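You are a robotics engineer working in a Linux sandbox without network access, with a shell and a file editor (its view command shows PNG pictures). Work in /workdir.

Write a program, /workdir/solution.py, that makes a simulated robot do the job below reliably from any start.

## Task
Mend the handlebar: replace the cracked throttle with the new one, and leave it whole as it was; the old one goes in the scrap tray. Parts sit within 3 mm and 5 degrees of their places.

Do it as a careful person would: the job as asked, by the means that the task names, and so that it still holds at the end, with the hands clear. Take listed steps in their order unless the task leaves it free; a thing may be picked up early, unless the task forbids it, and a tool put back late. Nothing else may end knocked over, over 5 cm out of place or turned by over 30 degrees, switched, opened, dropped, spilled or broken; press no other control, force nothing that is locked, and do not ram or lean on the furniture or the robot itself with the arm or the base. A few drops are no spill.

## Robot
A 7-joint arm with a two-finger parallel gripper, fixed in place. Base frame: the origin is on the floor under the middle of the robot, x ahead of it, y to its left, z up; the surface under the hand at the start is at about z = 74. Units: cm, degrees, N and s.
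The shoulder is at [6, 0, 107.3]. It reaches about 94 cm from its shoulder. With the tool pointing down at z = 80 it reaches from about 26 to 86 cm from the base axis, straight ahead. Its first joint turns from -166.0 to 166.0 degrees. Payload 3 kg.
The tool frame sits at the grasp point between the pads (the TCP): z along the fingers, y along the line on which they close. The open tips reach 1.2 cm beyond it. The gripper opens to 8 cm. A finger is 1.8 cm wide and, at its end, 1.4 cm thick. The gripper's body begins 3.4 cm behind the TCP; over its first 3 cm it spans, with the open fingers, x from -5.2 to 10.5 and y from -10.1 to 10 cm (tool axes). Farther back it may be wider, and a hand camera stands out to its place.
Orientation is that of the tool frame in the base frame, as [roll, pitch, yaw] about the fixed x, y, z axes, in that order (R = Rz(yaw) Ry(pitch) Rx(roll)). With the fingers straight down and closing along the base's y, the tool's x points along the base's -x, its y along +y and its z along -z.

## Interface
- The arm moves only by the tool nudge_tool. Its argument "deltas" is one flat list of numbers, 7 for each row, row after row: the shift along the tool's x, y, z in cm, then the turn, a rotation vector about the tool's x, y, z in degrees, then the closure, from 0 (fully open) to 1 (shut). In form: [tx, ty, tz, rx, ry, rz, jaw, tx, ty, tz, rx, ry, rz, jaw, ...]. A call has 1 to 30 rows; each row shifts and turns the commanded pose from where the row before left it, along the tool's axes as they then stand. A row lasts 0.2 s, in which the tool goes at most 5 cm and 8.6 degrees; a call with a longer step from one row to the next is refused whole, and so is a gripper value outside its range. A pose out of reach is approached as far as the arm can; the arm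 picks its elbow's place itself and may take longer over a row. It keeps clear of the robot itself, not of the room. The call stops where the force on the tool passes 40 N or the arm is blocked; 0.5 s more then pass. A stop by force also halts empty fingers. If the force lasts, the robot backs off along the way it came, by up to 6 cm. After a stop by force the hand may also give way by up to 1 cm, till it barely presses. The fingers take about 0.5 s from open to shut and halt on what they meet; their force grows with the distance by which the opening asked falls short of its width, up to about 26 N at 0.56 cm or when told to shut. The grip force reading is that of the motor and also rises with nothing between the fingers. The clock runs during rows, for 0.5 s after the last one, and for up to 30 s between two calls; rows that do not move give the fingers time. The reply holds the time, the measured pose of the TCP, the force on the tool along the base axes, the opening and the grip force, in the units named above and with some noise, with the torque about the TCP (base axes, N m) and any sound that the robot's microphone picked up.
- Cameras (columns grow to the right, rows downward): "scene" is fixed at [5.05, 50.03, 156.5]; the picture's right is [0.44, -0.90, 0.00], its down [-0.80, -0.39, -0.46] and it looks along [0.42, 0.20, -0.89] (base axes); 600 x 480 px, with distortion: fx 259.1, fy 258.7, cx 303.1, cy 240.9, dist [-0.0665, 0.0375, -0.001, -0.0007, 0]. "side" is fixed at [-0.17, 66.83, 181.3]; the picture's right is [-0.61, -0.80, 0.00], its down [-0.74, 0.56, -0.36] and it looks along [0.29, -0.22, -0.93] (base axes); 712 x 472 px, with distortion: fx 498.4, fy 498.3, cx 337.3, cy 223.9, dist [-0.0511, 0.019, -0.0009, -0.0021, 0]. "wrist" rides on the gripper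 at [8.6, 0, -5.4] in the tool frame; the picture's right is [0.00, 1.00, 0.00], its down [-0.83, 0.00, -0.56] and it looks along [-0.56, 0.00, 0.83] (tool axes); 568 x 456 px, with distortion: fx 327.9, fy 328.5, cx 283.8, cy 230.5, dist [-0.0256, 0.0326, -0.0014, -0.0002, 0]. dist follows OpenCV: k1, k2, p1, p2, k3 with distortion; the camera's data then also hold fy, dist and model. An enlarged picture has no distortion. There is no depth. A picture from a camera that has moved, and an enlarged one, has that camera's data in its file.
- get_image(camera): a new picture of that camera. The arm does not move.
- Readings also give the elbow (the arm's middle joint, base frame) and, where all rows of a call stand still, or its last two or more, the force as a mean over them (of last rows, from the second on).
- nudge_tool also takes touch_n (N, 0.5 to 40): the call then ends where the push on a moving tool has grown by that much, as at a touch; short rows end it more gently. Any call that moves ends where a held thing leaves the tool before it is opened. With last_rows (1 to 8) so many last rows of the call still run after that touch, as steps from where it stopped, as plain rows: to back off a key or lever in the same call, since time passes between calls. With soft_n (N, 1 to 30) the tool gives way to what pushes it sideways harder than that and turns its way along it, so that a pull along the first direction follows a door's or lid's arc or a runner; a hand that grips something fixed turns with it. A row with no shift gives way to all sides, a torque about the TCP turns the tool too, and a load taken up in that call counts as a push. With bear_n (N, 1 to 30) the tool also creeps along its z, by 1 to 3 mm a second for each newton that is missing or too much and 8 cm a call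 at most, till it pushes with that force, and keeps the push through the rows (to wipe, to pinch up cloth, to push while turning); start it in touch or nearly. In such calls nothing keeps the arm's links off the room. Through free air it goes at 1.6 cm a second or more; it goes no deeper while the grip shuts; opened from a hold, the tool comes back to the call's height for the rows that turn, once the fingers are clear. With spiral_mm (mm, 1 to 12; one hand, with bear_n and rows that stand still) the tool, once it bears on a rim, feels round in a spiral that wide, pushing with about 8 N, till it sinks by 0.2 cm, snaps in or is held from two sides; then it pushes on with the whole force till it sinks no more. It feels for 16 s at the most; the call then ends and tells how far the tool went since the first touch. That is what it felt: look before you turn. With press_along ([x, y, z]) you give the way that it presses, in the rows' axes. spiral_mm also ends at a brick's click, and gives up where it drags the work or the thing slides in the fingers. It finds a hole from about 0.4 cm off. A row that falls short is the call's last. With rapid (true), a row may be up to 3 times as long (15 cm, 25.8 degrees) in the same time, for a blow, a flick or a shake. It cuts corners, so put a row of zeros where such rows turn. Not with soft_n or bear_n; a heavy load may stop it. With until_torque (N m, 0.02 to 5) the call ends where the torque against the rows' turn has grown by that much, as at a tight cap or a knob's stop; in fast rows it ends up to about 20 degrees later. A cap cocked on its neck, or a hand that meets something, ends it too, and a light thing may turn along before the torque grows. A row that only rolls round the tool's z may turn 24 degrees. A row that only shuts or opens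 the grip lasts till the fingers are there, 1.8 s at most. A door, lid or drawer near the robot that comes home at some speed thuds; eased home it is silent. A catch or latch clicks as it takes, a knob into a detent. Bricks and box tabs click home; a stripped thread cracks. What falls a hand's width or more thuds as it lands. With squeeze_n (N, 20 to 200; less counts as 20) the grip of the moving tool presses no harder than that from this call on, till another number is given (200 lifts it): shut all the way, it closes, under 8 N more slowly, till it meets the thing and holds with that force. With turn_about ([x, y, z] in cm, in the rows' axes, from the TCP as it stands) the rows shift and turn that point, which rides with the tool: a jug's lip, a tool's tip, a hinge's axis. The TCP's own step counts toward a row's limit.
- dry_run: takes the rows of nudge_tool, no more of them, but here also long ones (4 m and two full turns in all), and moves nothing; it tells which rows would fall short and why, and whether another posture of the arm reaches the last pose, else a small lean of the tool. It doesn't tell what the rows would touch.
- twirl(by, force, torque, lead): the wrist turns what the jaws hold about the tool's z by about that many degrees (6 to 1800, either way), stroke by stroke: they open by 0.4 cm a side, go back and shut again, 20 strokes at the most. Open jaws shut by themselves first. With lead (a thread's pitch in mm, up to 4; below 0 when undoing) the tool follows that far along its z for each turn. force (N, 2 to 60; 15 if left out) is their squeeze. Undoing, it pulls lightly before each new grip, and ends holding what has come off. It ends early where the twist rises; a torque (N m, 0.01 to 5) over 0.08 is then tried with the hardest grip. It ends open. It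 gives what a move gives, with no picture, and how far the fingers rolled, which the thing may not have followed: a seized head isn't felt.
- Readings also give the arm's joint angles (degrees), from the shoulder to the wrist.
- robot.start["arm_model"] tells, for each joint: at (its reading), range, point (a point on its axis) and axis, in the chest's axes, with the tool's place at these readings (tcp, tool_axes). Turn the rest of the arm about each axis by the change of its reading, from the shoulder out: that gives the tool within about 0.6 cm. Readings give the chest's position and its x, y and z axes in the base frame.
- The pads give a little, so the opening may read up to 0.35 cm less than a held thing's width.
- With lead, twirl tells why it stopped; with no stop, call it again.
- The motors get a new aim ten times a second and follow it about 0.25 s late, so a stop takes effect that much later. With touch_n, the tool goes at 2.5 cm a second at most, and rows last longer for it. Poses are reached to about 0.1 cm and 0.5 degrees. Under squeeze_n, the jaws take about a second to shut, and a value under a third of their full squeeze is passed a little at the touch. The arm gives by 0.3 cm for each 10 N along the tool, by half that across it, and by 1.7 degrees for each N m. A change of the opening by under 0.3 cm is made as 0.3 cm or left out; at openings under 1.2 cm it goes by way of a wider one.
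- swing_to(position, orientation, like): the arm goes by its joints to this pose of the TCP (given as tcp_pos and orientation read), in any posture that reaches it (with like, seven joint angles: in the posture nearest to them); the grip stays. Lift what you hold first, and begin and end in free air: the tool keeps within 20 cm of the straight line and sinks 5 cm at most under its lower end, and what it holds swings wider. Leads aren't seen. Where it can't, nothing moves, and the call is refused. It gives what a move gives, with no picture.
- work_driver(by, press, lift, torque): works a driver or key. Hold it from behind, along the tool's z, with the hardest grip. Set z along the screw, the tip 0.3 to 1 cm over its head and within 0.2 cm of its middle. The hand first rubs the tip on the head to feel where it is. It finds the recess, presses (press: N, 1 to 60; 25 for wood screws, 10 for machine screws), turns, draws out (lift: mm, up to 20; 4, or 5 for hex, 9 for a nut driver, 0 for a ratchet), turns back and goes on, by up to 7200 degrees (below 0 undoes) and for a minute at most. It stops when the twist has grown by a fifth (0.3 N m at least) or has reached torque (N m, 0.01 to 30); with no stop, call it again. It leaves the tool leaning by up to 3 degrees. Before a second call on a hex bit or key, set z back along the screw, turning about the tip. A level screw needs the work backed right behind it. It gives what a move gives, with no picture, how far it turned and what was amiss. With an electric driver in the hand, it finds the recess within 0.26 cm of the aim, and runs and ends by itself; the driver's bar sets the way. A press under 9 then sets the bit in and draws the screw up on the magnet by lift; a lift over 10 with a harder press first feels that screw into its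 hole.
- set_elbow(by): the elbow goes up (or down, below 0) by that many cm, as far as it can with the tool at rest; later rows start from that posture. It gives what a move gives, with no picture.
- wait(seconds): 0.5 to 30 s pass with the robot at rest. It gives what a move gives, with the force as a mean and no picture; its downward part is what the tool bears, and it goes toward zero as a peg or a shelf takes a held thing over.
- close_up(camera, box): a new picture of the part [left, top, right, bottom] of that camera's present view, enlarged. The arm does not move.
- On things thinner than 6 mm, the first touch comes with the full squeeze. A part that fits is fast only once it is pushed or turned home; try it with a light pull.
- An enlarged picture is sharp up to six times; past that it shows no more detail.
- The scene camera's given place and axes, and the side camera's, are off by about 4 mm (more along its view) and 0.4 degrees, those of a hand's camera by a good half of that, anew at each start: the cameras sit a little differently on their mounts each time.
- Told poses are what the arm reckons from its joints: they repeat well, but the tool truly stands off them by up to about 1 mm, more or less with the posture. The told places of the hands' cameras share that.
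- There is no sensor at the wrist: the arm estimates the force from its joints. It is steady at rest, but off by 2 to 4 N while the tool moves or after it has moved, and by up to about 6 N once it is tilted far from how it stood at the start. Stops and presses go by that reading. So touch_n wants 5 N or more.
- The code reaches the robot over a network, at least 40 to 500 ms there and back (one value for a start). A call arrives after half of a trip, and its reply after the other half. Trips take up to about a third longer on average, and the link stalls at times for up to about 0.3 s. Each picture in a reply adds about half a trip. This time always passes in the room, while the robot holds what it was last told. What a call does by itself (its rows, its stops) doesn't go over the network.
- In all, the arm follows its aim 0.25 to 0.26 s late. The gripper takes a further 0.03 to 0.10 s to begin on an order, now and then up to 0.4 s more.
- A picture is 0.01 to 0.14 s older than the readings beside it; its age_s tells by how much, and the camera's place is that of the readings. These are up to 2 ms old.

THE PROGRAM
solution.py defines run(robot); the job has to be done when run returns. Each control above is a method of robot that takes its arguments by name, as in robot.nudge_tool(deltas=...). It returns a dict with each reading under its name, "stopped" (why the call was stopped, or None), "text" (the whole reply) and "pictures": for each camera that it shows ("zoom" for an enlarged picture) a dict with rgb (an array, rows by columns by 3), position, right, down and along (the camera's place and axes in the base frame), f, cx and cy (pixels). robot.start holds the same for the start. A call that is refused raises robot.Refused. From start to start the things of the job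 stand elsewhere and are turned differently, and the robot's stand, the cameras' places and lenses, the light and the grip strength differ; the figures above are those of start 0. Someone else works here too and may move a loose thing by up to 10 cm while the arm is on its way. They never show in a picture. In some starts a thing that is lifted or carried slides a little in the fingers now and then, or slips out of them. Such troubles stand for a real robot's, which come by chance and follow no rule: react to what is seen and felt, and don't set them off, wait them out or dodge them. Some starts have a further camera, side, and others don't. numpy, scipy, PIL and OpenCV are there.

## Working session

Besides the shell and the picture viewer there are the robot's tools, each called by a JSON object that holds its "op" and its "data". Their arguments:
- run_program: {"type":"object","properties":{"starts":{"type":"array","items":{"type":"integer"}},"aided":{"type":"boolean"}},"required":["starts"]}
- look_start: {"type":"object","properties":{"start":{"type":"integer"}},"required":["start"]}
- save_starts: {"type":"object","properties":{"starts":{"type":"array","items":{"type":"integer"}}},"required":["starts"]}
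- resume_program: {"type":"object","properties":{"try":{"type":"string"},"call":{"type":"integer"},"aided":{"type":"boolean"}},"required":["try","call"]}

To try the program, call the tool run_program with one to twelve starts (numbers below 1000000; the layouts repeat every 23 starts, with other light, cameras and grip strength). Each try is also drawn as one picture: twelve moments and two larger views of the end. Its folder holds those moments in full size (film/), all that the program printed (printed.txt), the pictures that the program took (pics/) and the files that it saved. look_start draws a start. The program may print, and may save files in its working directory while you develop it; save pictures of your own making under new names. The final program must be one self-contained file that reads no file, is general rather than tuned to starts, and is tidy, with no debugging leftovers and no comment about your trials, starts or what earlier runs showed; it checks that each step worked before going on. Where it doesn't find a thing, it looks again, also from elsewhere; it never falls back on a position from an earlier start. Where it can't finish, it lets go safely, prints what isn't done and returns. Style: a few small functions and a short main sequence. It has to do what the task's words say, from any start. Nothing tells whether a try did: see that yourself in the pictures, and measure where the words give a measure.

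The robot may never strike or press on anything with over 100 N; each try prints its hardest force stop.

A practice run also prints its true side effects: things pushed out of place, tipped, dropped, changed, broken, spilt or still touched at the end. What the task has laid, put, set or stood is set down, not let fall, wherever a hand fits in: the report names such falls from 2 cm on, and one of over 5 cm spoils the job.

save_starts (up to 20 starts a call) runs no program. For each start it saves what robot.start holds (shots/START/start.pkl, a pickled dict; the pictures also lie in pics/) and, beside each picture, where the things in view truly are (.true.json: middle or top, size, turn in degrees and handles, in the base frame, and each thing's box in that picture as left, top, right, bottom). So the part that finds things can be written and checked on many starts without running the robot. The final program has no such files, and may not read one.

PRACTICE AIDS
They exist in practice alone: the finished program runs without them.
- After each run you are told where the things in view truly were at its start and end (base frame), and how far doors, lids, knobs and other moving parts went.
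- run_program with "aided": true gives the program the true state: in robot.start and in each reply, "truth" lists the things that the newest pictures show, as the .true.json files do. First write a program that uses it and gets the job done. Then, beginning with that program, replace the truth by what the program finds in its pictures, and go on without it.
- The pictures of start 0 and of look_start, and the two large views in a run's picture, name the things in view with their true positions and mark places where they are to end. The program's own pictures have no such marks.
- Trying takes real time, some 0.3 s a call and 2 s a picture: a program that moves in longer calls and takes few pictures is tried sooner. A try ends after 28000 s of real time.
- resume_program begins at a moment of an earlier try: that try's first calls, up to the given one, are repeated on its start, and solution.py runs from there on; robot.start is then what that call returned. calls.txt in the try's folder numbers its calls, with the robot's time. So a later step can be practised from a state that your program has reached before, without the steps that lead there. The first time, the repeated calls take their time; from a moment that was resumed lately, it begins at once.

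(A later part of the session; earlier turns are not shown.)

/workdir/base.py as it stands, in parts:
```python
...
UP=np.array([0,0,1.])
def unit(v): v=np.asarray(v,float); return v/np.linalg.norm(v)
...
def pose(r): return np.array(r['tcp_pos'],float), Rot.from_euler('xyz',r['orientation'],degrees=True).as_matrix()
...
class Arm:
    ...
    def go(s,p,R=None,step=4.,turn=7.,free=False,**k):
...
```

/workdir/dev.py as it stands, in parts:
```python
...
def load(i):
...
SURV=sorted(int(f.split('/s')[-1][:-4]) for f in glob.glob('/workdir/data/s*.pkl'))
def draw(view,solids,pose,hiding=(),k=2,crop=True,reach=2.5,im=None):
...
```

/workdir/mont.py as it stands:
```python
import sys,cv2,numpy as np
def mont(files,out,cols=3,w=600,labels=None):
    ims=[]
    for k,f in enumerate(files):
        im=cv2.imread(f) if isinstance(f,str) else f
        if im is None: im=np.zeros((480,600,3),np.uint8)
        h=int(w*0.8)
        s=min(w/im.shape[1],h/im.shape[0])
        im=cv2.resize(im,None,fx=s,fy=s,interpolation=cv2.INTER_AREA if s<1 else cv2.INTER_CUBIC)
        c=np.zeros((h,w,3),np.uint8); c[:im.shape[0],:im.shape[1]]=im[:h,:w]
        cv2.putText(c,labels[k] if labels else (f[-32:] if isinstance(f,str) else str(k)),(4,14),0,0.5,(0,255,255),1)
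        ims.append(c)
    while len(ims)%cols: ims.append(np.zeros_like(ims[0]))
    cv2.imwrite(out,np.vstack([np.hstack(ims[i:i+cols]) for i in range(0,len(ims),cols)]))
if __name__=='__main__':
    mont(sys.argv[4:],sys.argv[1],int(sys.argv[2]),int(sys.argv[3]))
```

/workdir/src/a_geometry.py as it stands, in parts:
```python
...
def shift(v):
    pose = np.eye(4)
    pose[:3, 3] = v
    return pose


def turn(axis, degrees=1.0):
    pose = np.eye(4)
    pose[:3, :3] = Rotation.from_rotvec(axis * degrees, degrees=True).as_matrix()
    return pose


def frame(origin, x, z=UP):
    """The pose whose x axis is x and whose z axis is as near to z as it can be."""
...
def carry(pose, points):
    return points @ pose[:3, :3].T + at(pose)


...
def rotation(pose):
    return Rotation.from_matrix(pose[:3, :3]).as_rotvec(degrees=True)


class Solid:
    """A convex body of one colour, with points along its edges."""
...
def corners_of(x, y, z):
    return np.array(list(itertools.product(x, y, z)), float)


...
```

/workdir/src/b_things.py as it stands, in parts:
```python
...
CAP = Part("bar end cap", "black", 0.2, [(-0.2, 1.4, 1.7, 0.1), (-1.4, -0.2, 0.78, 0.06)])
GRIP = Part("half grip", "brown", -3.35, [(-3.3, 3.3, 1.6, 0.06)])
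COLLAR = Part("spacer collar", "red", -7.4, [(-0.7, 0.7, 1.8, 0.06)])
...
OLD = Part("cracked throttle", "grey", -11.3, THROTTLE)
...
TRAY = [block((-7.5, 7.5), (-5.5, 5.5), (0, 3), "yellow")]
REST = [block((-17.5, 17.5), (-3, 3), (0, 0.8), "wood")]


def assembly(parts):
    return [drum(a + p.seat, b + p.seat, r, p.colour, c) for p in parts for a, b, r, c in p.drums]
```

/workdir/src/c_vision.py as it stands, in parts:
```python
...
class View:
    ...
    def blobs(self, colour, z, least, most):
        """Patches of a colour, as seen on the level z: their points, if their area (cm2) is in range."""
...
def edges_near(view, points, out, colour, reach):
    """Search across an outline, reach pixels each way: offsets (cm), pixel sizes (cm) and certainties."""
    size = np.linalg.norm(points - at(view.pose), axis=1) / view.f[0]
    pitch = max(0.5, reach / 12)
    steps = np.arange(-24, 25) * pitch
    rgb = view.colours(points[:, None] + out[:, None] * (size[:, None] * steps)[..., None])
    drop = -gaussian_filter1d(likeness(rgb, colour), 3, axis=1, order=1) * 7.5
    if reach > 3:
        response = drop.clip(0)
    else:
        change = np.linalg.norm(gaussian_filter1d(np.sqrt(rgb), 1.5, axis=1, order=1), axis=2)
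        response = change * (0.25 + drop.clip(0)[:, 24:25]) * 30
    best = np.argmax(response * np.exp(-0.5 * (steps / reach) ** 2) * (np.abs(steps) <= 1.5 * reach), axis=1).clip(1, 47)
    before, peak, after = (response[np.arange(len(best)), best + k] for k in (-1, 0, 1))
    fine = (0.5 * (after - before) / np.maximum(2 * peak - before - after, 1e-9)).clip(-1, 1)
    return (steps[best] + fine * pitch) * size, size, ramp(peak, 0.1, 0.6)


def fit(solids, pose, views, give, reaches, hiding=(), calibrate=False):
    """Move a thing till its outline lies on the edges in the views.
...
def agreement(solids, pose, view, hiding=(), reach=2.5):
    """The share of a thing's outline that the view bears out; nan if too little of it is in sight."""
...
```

View /workdir/pics/m1.png

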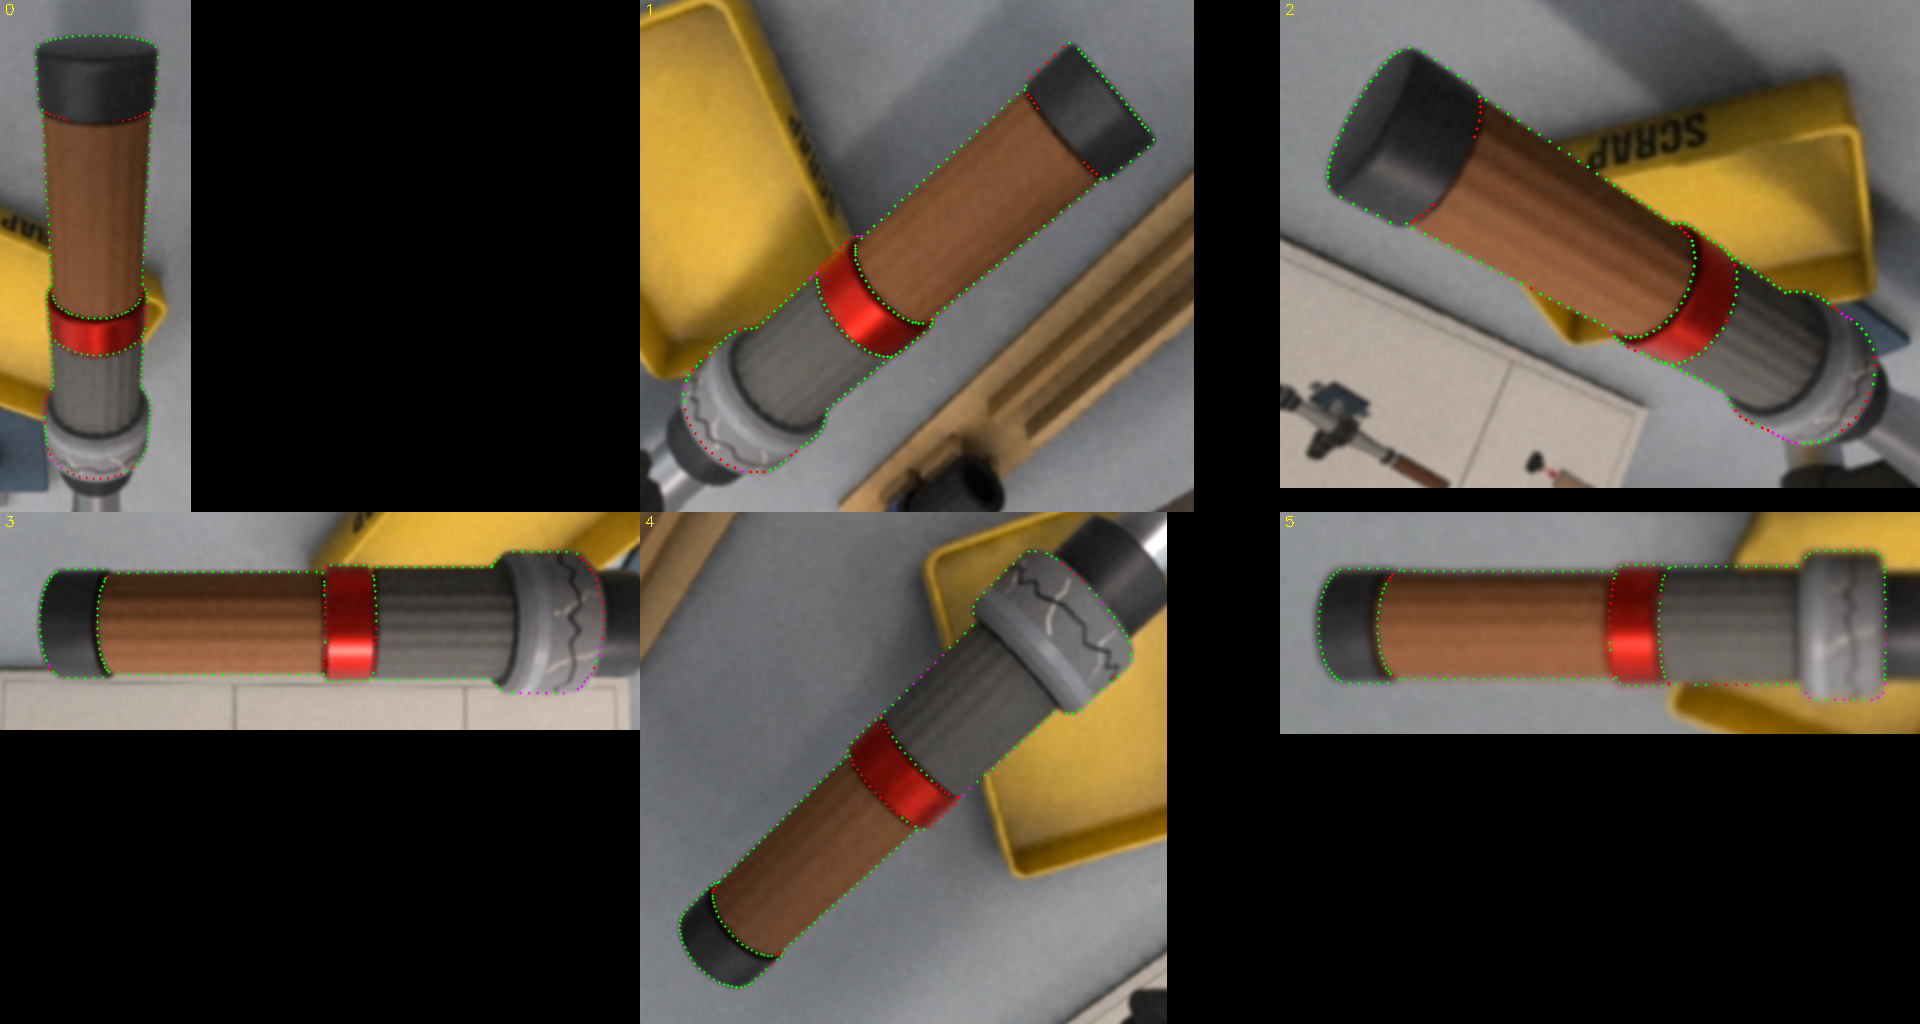

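```bash
cd /workdir; sed -i 's/gaussian_filter1d(np.sqrt(rgb), 1.5, axis=1, order=1), axis=2)/gaussian_filter1d(rgb, 1.5, axis=1, order=1), axis=2)/; s/24:25\]) \* 30/24:25]) * 20/' src/c_vision.py
cat >> src/b_things.py <<'E'
E
python3 - <<'E'
s=open('src/b_things.py').read()
s=s.replace('''"wood")]
''','''"wood")]
LEAFLET = [Solid(np.vstack([corners_of((-21, 21), (0, 0.2), [0]), corners_of((-21, 21), (13.7, 13.9), [26.5])]), "paper", 1.5)]
BAR_HEIGHT = 10.5
''')
open('src/b_things.py','w').write(s)
E
cat > src/d_find.py <<'E'

COARSE, FINE = (24, 12, 8, 5), (4, 2.5, 1.5, 1.5)
ON_TABLE = (5, 5, 0.1, 0, 0, 20)


def judge(solids, pose, views, hiding=(), reach=2.5):
    marks = [agreement(solids, pose, view, hiding, reach) for view in views]
    marks = [m for m in marks if not np.isnan(m)]
    return np.mean(marks) if marks else 0.0


def best_fit(solids, guesses, views, give, hiding=(), keep=3):
    """The best of the fits that begin at the most promising guesses, with its agreement."""
    guesses = sorted(guesses, key=lambda g: -judge(solids, g, views, hiding, 12))[:keep]
    fits = [fit(solids, g, views, give, COARSE + FINE, hiding) for g in guesses]
    return max(((judge(solids, f, views, hiding), f) for f in fits), key=lambda pair: pair[0], default=(0.0, None))


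def long_axis(points):
    """The middle of a flat patch and the way of its length."""
    middle, (length, width), degrees = cv2.minAreaRect(points[:, :2].astype(np.float32))
    return shift([*middle, 0]) @ turn(UP, degrees + 90 * (width > length))


def spot_bar(view, table):
    """The bar's free end, found by the red collar that has a brown grip beside it."""
    level = table + BAR_HEIGHT
    collars = [b.mean(0) for b in view.blobs("red", level, 1, 25)]
    grips = [b.mean(0) for b in view.blobs("brown", level, 5, 80)]
    guesses = [frame(c, g - c) @ shift(-X * COLLAR.seat) for c in collars for g in grips if 2 < np.linalg.norm(g - c) < 7]
    return best_fit(assembly([CAP, GRIP, COLLAR, OLD]), guesses, [view], (3, 3, 3, 0, 0, 20))


def spot_flat(solids, views, table, hiding):
    """A tray or a rest on the table."""
    size = np.ptp(solids[0].corners, axis=0)
    area = size[0] * size[1]
    guesses = []
    for view in views:
        for blob in view.blobs(solids[0].colour, table + size[2] / 2, area / 5, area * 3):
            middle = shift(UP * table) @ long_axis(blob)
            guesses += [middle @ shift(X * dx + Y * dy) @ turn(UP, yaw)
                        for yaw in ((0,) if size[0] > 20 else (0, 45, 90, 135))
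                        for dx, dy in ((0, 0), (-4, 0), (4, 0), (0, -3), (0, 3))]
    return best_fit(solids, guesses, views, ON_TABLE, hiding, 4)


def spot_leaflet(views, bar, hiding):
    guesses = [bar @ shift([x, y, -BAR_HEIGHT]) @ turn(UP, yaw) for x in (-12, -5, 2) for y in range(9, 28, 3) for yaw in (-8, 4, 14)]
    return best_fit(LEAFLET, guesses, views, ON_TABLE, hiding, 4)

E
cat > t2.py <<'E'
from dev import *
S=assembly([CAP,GRIP,COLLAR,OLD])
def tp(t): return shift([*t['centre'][:2],74])@turn(UP,t['yaw'])
def err(a,b): d=inv(a)@b; return np.r_[at(d),(rotation(d)[2]+90)%180-90]
ims=[]
for i in SURV:
    V,T,bar,cam=load(i); w=cam.white; cam.white=None
    t=time.time(); out=[]
    for k,v in V.items():
        if k.startswith('sweep'):
            sc,p=spot_bar(v,74.); out.append('%s %.2f %s'%(k[5:],sc,err(bar,p) if p is not None else ''))
    print(i,out,'%.1f'%(time.time()-t))
    cam.white=w
    p=fit(S,bar,[V['bar%d'%k] for k in range(1,6)],[2,2,2,0,5,5],[8,5,4,2.5,2,1.5,1.5],calibrate=True)
    vs=[V['over%d'%k] for k in (1,2,3)]; H=[(S,p)]; tab=p[2,3]-10.5
    for nm,so in (('scrap tray',TRAY),('parts rest',REST)):
        t=time.time(); sc,q=spot_flat(so,vs,tab,H); print('    ',nm,'%.2f'%sc,err(tp(T[nm]),q) if q is not None else None,'%.1fs'%(time.time()-t),end='')
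        if i in (1,16): ims.append(draw(vs[2],so,q,H))
    t=time.time(); sc,q=spot_leaflet(vs,p,H); print('  leaf %.2f'%sc,err(tp(T['leaflet'])@shift(-Y*9.65),q),'%.1fs'%(time.time()-t))
    if i in (1,16): ims.append(draw(vs[2],LEAFLET,q,H,crop=False));ims.append(draw(V['over1'],LEAFLET,q,H,crop=False))
mont(ims,'pics/m1.png',4,480)
E
python3 t2.py
```

```text
0 ['50 0.89 [ 0.15  0.24 -0.06 -0.05]', '0 0.00 ', '-50 0.00 '] 0.6
     scrap tray 0.88 [-0.22  0.02 -0.09 -0.12] 0.6s     parts rest 0.81 [ 0.12 -0.01 -0.15 -0.41] 0.5s  leaf 0.92 [-0.01  0.48 -0.03 -0.46] 0.5s
1 ['-50 0.88 [ 0.09  0.01 -0.13  0.11]', '0 0.00 ', '50 0.00 '] 0.6
     scrap tray 0.69 [ 0.11 -0.12 -0.14 -2.69] 0.7s     parts rest 0.89 [ 0.19  0.13 -0.22 -0.48] 0.5s  leaf 0.97 [ 0.12  0.71 -0.06 -0.32] 0.4s
2 ['50 0.82 [ 0.26 -0.19  0.64  0.22]', '0 0.94 [-0.16  0.19  0.03  0.32]', '-50 0.00 '] 0.8
     scrap tray 0.67 [ 0.34 -0.13 -0.05 -0.37] 0.7s     parts rest 0.78 [ 0.09 -0.09 -0.07 -0.21] 0.4s  leaf 0.96 [-0.11  0.78 -0.04 -0.09] 0.4s
3 ['-50 0.00 ', '0 0.00 ', '50 0.69 [ 0.13 -0.06 -0.18  0.11]'] 0.6
     scrap tray 0.91 [-0.29 -0.11 -0.18 -0.08] 0.6s     parts rest 0.78 [-0.01 -0.03 -0.19 -0.61] 0.4s  leaf 0.92 [-0.21  0.27 -0.08 -0.37] 0.4s
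4 ['-50 0.85 [ 0.36  1.09 -0.71  0.08]', '0 0.00 ', '50 0.00 '] 0.6
     scrap tray 0.83 [-0.22 -0.07 -0.16 -0.17] 0.6s     parts rest 0.83 [ 0.12 -0.08 -0.13 -0.38] 0.6s  leaf 0.96 [-0.06  0.3   0.02 -0.71] 0.4s
5 ['50 0.00 ', '0 0.83 [ 0.13  0.5  -0.34 -0.33]', '-50 0.00 '] 0.6
     scrap tray 0.67 [-0.39  0.43 -0.15 -0.98] 0.6s     parts rest 0.86 [-0.26  0.14 -0.17 -0.37] 0.5s  leaf 0.91 [ 0.07  0.92 -0.04 -0.23] 0.5s
6 ['50 0.88 [-0.35 -0.05 -0.52  0.27]', '0 0.00 ', '-50 0.00 '] 0.9
     scrap tray 0.78 [-0.34 -0.17 -0.21 -0.04] 0.5s     parts rest 0.78 [ 0.02 -0.08 -0.07 -0.62] 0.5s  leaf 0.63 [ 4.48  0.17 -0.04  0.22] 0.5s
7 ['50 0.86 [-0.23  0.46 -0.26  0.27]', '0 0.00 ', '-50 0.00 '] 0.6
     scrap tray 0.86 [-0.21 -0.   -0.1  -0.17] 0.6s     parts rest 0.82 [ 0.04  0.14 -0.04  0.17] 0.4s  leaf 0.96 [ 0.05  0.47  0.03 -0.67] 0.4s
8 ['50 0.86 [-0.04  0.71 -0.73  0.27]', '0 0.00 ', '-50 0.00 '] 0.7
     scrap tray 0.70 [ 0.11  0.19  0.04 -0.22] 0.6s     parts rest 0.90 [ 0.02 -0.05 -0.12 -0.  ] 0.4s  leaf 0.95 [ 0.01  0.65  0.03 -0.02] 0.4s
9 ['50 0.84 [ 0.12 -0.25  0.05  0.28]', '0 0.94 [-0.24 -0.03 -0.54  0.17]', '-50 0.00 '] 0.9
     scrap tray 0.61 [ 0.38 -0.05  0.01  1.79] 0.6s     parts rest 0.91 [-0.04 -0.15 -0.07  0.48] 0.4s  leaf 0.99 [-0.08  0.41  0.02 -0.04] 0.4s
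14 ['50 0.85 [ 0.15  0.36 -0.43  0.67]', '0 0.00 ', '-50 0.00 '] 0.6
     scrap tray 0.65 [-0.05 -0.11  0.02  1.69] 0.6s     parts rest 0.81 [ 0.03 -0.01 -0.08  0.21] 0.4s  leaf 0.95 [-0.01  0.67  0.01  0.19] 0.4s
16 ['50 0.00 ', '0 0.87 [-0.12  0.58 -0.48  0.55]', '-50 0.00 '] 0.6
     scrap tray 0.79 [-0.28 -0.06 -0.09  0.16] 0.6s     parts rest 0.77 [-0.04  0.04 -0.16 -0.28] 0.4s  leaf 0.95 [-0.16  0.42 -0.03 -0.19] 0.5s
17 ['50 0.81 [ 0.63  0.66 -0.66  0.38]', '0 0.00 ', '-50 0.00 '] 0.6
     scrap tray 0.78 [-0.26  0.23 -0.23 -0.1 ] 0.5s     parts rest 0.85 [-0.07  0.08 -0.12  0.42] 0.4s  leaf 0.92 [-0.1   0.68 -0.06 -0.13] 0.5s
21 ['50 0.84 [ 0.28  0.24 -0.39 -0.36]', '0 0.00 ', '-50 0.00 '] 0.6
     scrap tray 0.89 [-0.28 -0.07 -0.23 -0.82] 0.6s     parts rest 0.94 [ 0.02 -0.1  -0.16  0.14] 0.4s  leaf 0.99 [ 0.07  0.44 -0.09  0.08] 0.5s
22 ['50 0.00 ', '0 0.81 [-0.2   0.67 -0.44  0.27]', '-50 0.00 '] 0.6
     scrap tray 0.88 [-0.24 -0.32 -0.1   0.09] 0.6s     parts rest 0.79 [ 0.13 -0.03 -0.09  0.06] 0.5s  leaf 0.95 [0.01 0.42 0.09 0.21] 0.5s
```

View /workdir/pics/m1.png

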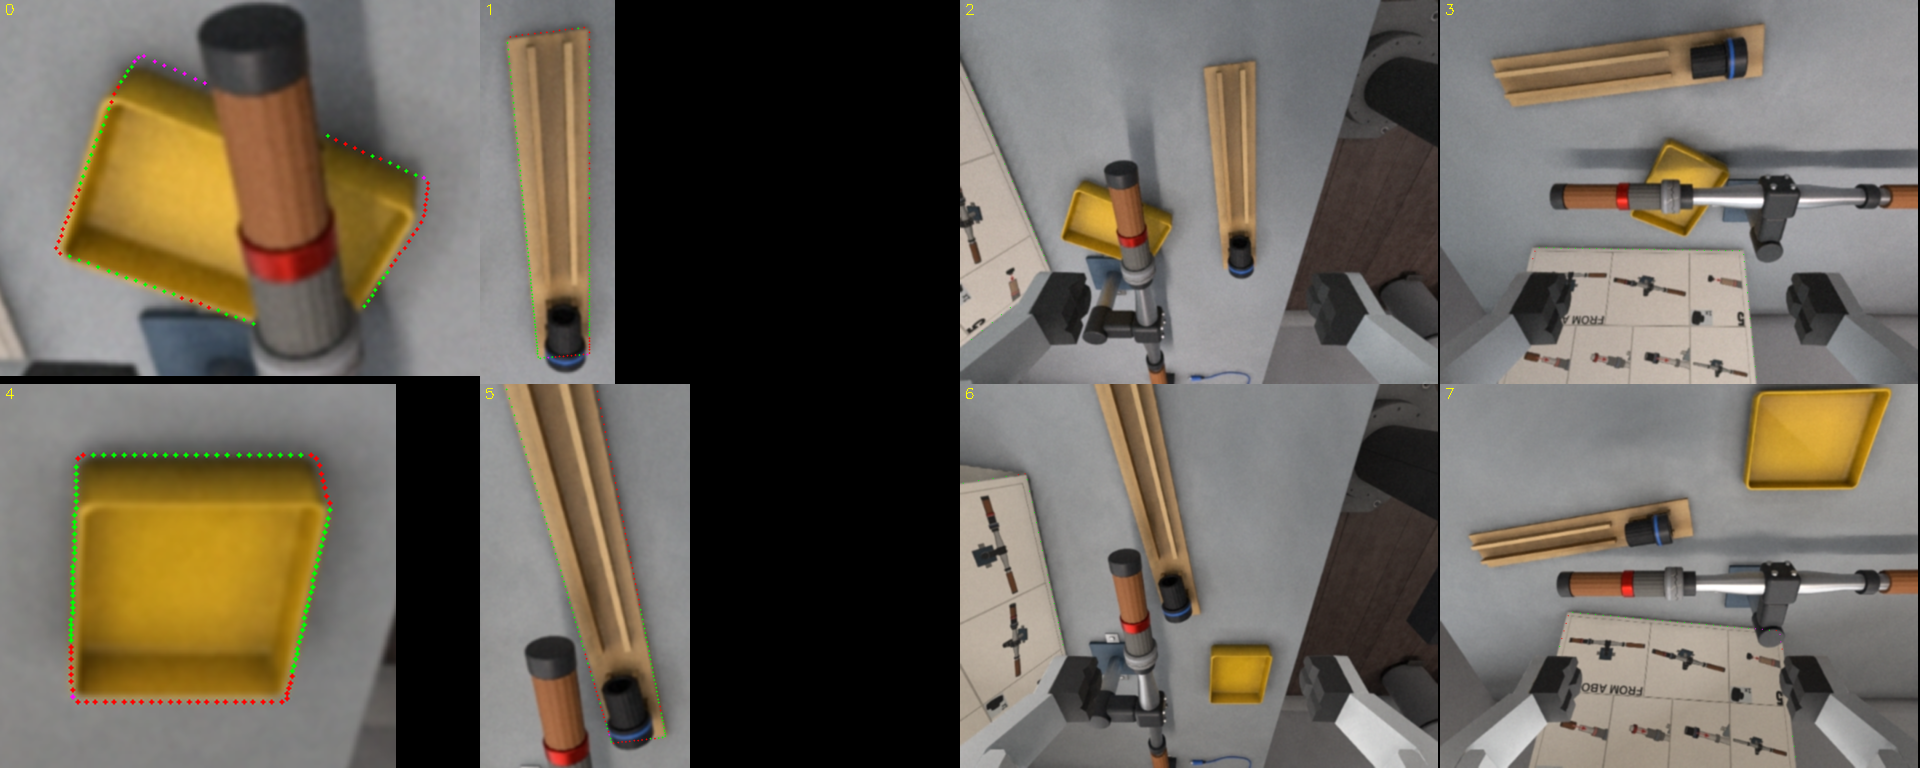

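```bash
cd /workdir; cut -c1-120 runs/008_start22/log.txt | head -11; cat > t3.py <<'E'
from dev import *
import json
B=[((-2.1,2.1),(-10.1,10.1),(-6,-3.4)),((-3.2,3.2),(-10.2,10.2),(-10.2,-6)),((7.4,11.6),(-1.5,1.5),(-8.6,-4.5)),((3,9),(-0.8,0.8),(-11,-7)),((-4.5,4.5),(-4.5,4.5),(-18,-10)),((0,7.5),(-7.5,0),(-14,-10)),((-.9,.9),(4,5.4),(-1,1.2)),((-1.05,1.05),(4.8,6.7),(-3.4,-1))]
ims=[]
for f,p,o in (('005',[24.99,48.0,114.92],[173.2,-64.5,142.2]),('008',[25.02,47.99,114.99],[-119.6,-30.6,61.1])):
    c=json.load(open(f'runs/004_start0/pics/{f}_zoom.json')); im=cv2.imread(f'runs/004_start0/pics/{f}_zoom.png'); im=cv2.resize(im,None,fx=2,fy=2,interpolation=cv2.INTER_CUBIC)
    T=shift(p); T[:3,:3]=Rotation.from_euler('xyz',o,degrees=True).as_matrix()
    for b in B:
        C=corners_of(*b); d=carry(T,C)-c['position']; q=np.c_[d@c['right'],d@c['down']]/(d@c['along'])[:,None]*c['f']+[c['cx'],c['cy']]; q=(q*2).astype(int)
        for i in range(8):
            for k in (1,2,4):
                if not i&k: cv2.line(im,tuple(q[i].tolist()),tuple(q[i|k].tolist()),(0,0,255),1)
    ims.append(im[:800,250:1150])
cv2.imwrite('pics/m1.png',np.hstack(ims))
E
python3 t3.py
cat > x1.py <<'E'
def run(robot):
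    a=Arm(robot)
    cap=np.array([51.8,42.35,84.5]); u=unit([1,-1,0]); n=np.cross(UP,u); R=frame(u,-UP)
    a.go(cap+14*u+14*UP,R)
    for dn in (0,-6,-9):
      for depth in (4.0,6.0,8.0):
        a.go(cap+9*u+dn*n-depth*UP,R)
        a.go(cap+2*u+dn*n-depth*UP,R,step=0.2,touch_n=5)
        print(dn,depth,'x face at',(pose(a.r)[0]-cap)@u-1.4,a.r['force'],bool(a.r['stopped']))
        a.go(cap+9*u+dn*n-depth*UP,R)
E
cat base.py x1.py > solution.py
```

```text
go err [-0.11  0.05  0.03] |t 2.7 p [30.32, 29.16, 112.03] [-180.0, 0.1, -130.0] F [0.6, -1.4, -1.2] M [-0.02, 0.05, 0.0
go err [-0.01  0.09 -0.01] |t 5.9 p [43.99, 0.09, 111.99] [179.9, -0.1, -179.8] F [-0.2, -0.2, -1.7] M [-0.06, 0.02, 0.0
go err [-0.15  0.08  0.08] |t 8.6 p [30.28, -29.03, 112.08] [179.7, -0.2, 129.9] F [1.0, 0.1, 0.0] M [-0.03, 0.21, 0.08]
go err [-0.04 -0.09  0.  ] |t 12.2 p [64.56, -2.59, 108.5] [179.8, 0.0, 179.9] F [1.2, -0.4, -0.5] M [0.06, 0.1, -0.05] 
go err [-0.01  0.1   0.06] |t 14.6 p [60.01, -18.4, 107.24] [-179.9, -19.0, -179.8] F [0.4, 0.1, -0.3] M [0.02, -0.01, -
go err [ 0.05 -0.02  0.11] |t 18.5 p [68.65, -23.49, 104.02] [-180.0, 0.1, -89.9] F [0.0, -0.6, 0.1] M [0.0, 0.18, -0.03
go err [-0.04 -0.14  0.04] |t 20.8 p [76.56, -13.29, 95.69] [-180.0, 0.1, -89.8] F [1.5, -0.8, -1.4] M [0.13, 0.17, -0.0
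go err [-0.08 -0.03  0.03] |t 23.6 p [77.84, -12.85, 95.84] [179.9, -4.0, -45.2] F [0.3, -1.1, -0.5] M [0.03, 0.09, 0.05
go err [-0.05  0.03  0.07] |t 27.5 p [71.98, -15.04, 94.03] [180.0, 21.3, -135.1] F [0.1, -1.3, -1.0] M [0.14, 0.12, 0.0
go err [-0.02 -0.04 -0.01] |t 29.9 p [70.11, -10.54, 93.95] [-179.9, 20.9, 179.9] F [1.0, -1.1, -0.5] M [0.05, 0.04, 0.1
go err [ 0.1  -0.14  0.04] |t 33.8 p [76.79, -10.73, 96.0] [-179.8, -13.8, 134.8] F [0.1, 0.9, -0.9] M [-0.12, 0.1, 0.04
```

View /workdir/pics/m1.png

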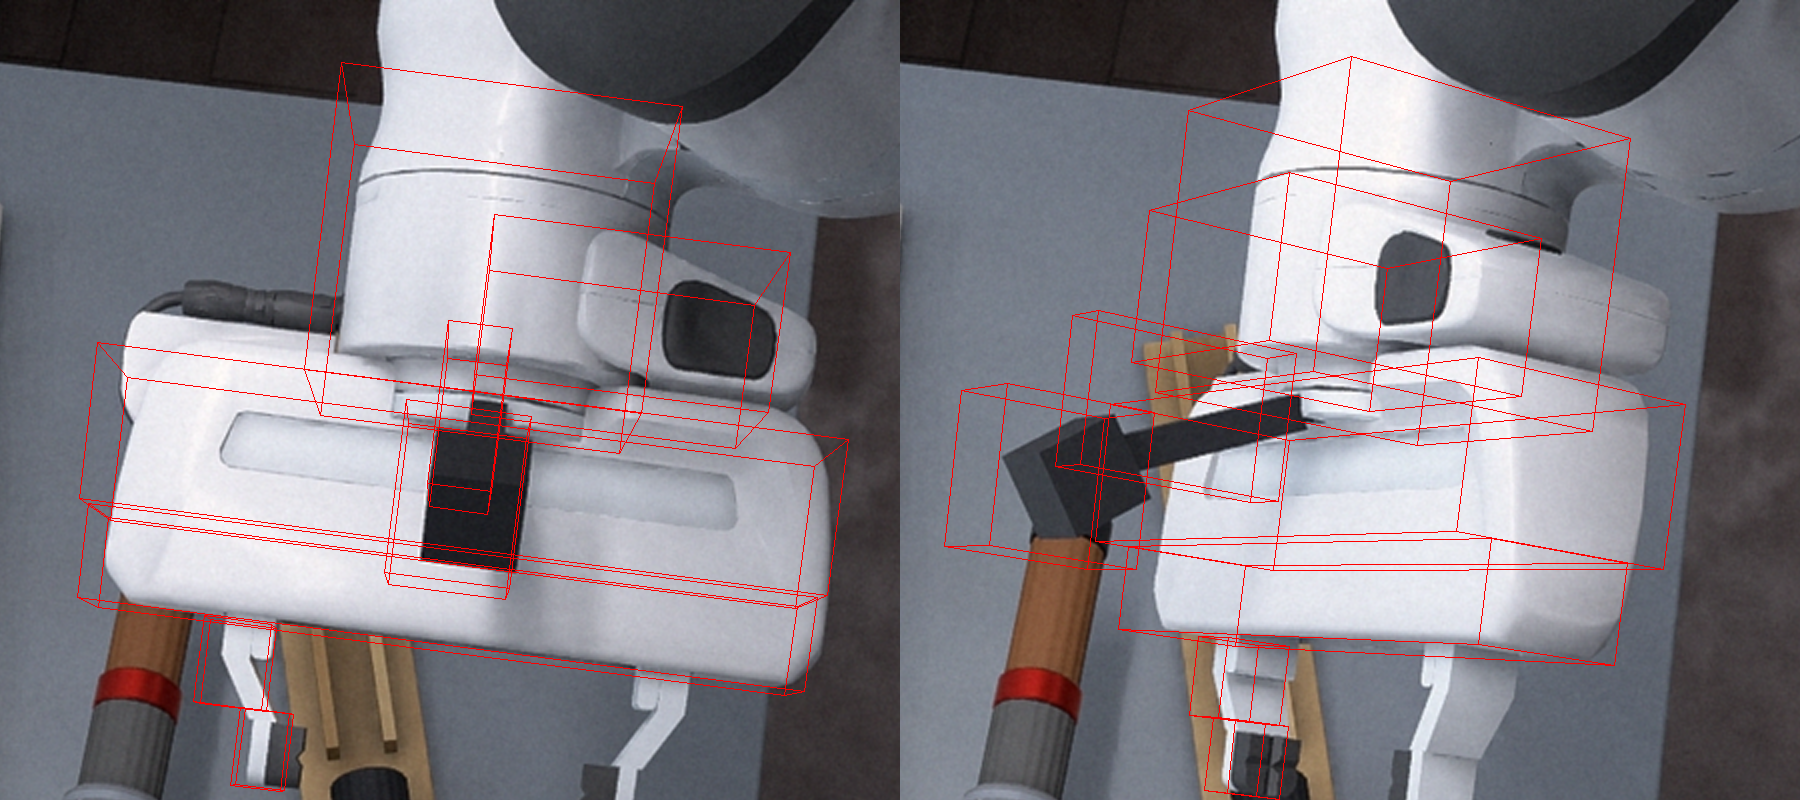

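```bash
cd /workdir; ls; ls src runs; cat src/a_geometry.py src/b_things.py
```

```text
base.py
col.py
data
dev.py
mont.py
pics
runs
shots
solution.py
src
start0
t1.py
t2.py
t3.py
tab.py
x1.py
runs:
003_start0
004_start0
005_start0
006_start0
006_start1
006_start2
006_start3
007_start0
007_start1
007_start2
007_start3
007_start4
007_start5
008_start14
008_start16
008_start17
008_start21
008_start22
008_start6
008_start7
008_start8
008_start9

src:
a_geometry.py
b_things.py
c_vision.py
d_find.py
"""Replace the cracked throttle on the handlebar.

The wrist camera finds the bar, the parts rest, the scrap tray and the parts by
fitting their outlines. Cap, grip and collar wait on the rest while the throttle
is changed. Units are cm, degrees and N. A pose is a 4x4 matrix; a part's x axis
is its own axis and points towards the free end of the bar.
"""
import itertools

import cv2
import numpy as np
from scipy.ndimage import gaussian_filter1d
from scipy.spatial import ConvexHull
from scipy.spatial.transform import Rotation

X, Y, UP = np.eye(3)


class Trouble(Exception):
    """A step did not work."""


# ---------------------------------------------------------------- geometry

def unit(v):
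    return v / np.linalg.norm(v, axis=-1, keepdims=True)


def shift(v):
    pose = np.eye(4)
    pose[:3, 3] = v
    return pose


def turn(axis, degrees=1.0):
    pose = np.eye(4)
    pose[:3, :3] = Rotation.from_rotvec(axis * degrees, degrees=True).as_matrix()
    return pose


def frame(origin, x, z=UP):
    """The pose whose x axis is x and whose z axis is as near to z as it can be."""
    x = unit(x)
    y = unit(np.cross(z if abs(unit(z) @ x) < 0.999 else np.roll(z, 1), x))
    pose = shift(origin)
    pose[:3, :3] = np.column_stack([x, y, np.cross(x, y)])
    return pose


def inv(pose):
    return np.linalg.inv(pose)


def at(pose):
    return pose[:3, 3]


def axis_of(pose):
    return pose[:3, 0]


def carry(pose, points):
    return points @ pose[:3, :3].T + at(pose)


def angle(a, b):
    return np.degrees(np.arccos(np.clip(unit(a) @ unit(b), -1, 1)))


def rotation(pose):
    return Rotation.from_matrix(pose[:3, :3]).as_rotvec(degrees=True)


class Solid:
    """A convex body of one colour, with points along its edges."""

    def __init__(self, corners, colour=None, spacing=0.5):
        hull = ConvexHull(corners)
        self.corners, self.colour = corners, colour
        self.planes = np.unique(hull.equations.round(6), axis=0)
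        edges = []
        for i, (face, others) in enumerate(zip(hull.simplices, hull.neighbors)):
            for k, j in enumerate(others):
                sides = hull.equations[[i, j], :3]
                if j > i and sides[0] @ sides[1] < 0.9999:
                    a, b = corners[np.delete(face, k)]
                    n = int(np.linalg.norm(b - a) / spacing) + 1
                    edges += [[a + (b - a) * (t + 0.5) / n, unit(b - a), *sides] for t in range(n)]
        self.edges = np.array(edges)

    def entry(self, eye, points):
        """Where the lines from eye (0) to the points (1) enter the body; inf if they miss."""
        height = self.planes[:, :3] @ eye + self.planes[:, 3]
        rate = (points - eye) @ self.planes[:, :3].T + 1e-12
        enter = np.where(rate < 0, -height / rate, 0).max(1)
        leave = np.where(rate > 0, -height / rate, np.inf).min(1)
        return np.where(enter < leave, enter, np.inf)


def corners_of(x, y, z):
    return np.array(list(itertools.product(x, y, z)), float)


def block(x, y, z, colour=None):
    return Solid(corners_of(x, y, z), colour)


def drum(x0, x1, radius, colour=None, chamfer=0.06):
    t = np.linspace(0, 2 * np.pi, 48, endpoint=False)
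    rings = [(x0, radius - chamfer), (x0 + chamfer, radius), (x1 - chamfer, radius), (x1, radius - chamfer)]
    return Solid(np.vstack([np.c_[x + 0 * t, r * np.cos(t), r * np.sin(t)] for x, r in rings]), colour, 0.3)


# -------------------------------------------------------------- the things

class Part:
    """A round part: its drums (from, to, radius, chamfer) and its seat, counted from the bar's end."""

    def __init__(self, name, colour, seat, drums):
        self.name, self.colour, self.seat, self.drums = name, colour, seat, drums
        self.solids = [drum(a, b, r, colour, c) for a, b, r, c in drums]


CAP = Part("bar end cap", "black", 0.2, [(-0.2, 1.4, 1.7, 0.1), (-1.4, -0.2, 0.78, 0.06)])
GRIP = Part("half grip", "brown", -3.35, [(-3.3, 3.3, 1.6, 0.06)])
COLLAR = Part("spacer collar", "red", -7.4, [(-0.7, 0.7, 1.8, 0.06)])
THROTTLE = [(-0.8, 3.2, 1.75, 0.06), (-3.2, -0.8, 2.2, 0.25)]
OLD = Part("cracked throttle", "grey", -11.3, THROTTLE)
NEW = Part("new throttle", "black", -11.3, THROTTLE)

FINGER = [block((-0.95, 0.95), (-0.05, 1.45), (-1.1, 1.25), "black"),
          Solid(np.vstack([corners_of((-1, 1), (0.7, 1.5), [-1.0]), corners_of((-1.2, 1.2), (1.3, 3.0), [-3.6])]))]
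TRAY = [block((-7.5, 7.5), (-5.5, 5.5), (0, 3), "yellow")]
REST = [block((-17.5, 17.5), (-3, 3), (0, 0.8), "wood")]
LEAFLET = [Solid(np.vstack([corners_of((-21, 21), (0, 0.2), [0]), corners_of((-21, 21), (13.7, 13.9), [26.5])]), "paper", 1.5)]
BAR_HEIGHT = 10.5


def assembly(parts):
    return [drum(a + p.seat, b + p.seat, r, p.colour, c) for p in parts for a, b, r, c in p.drums]
```

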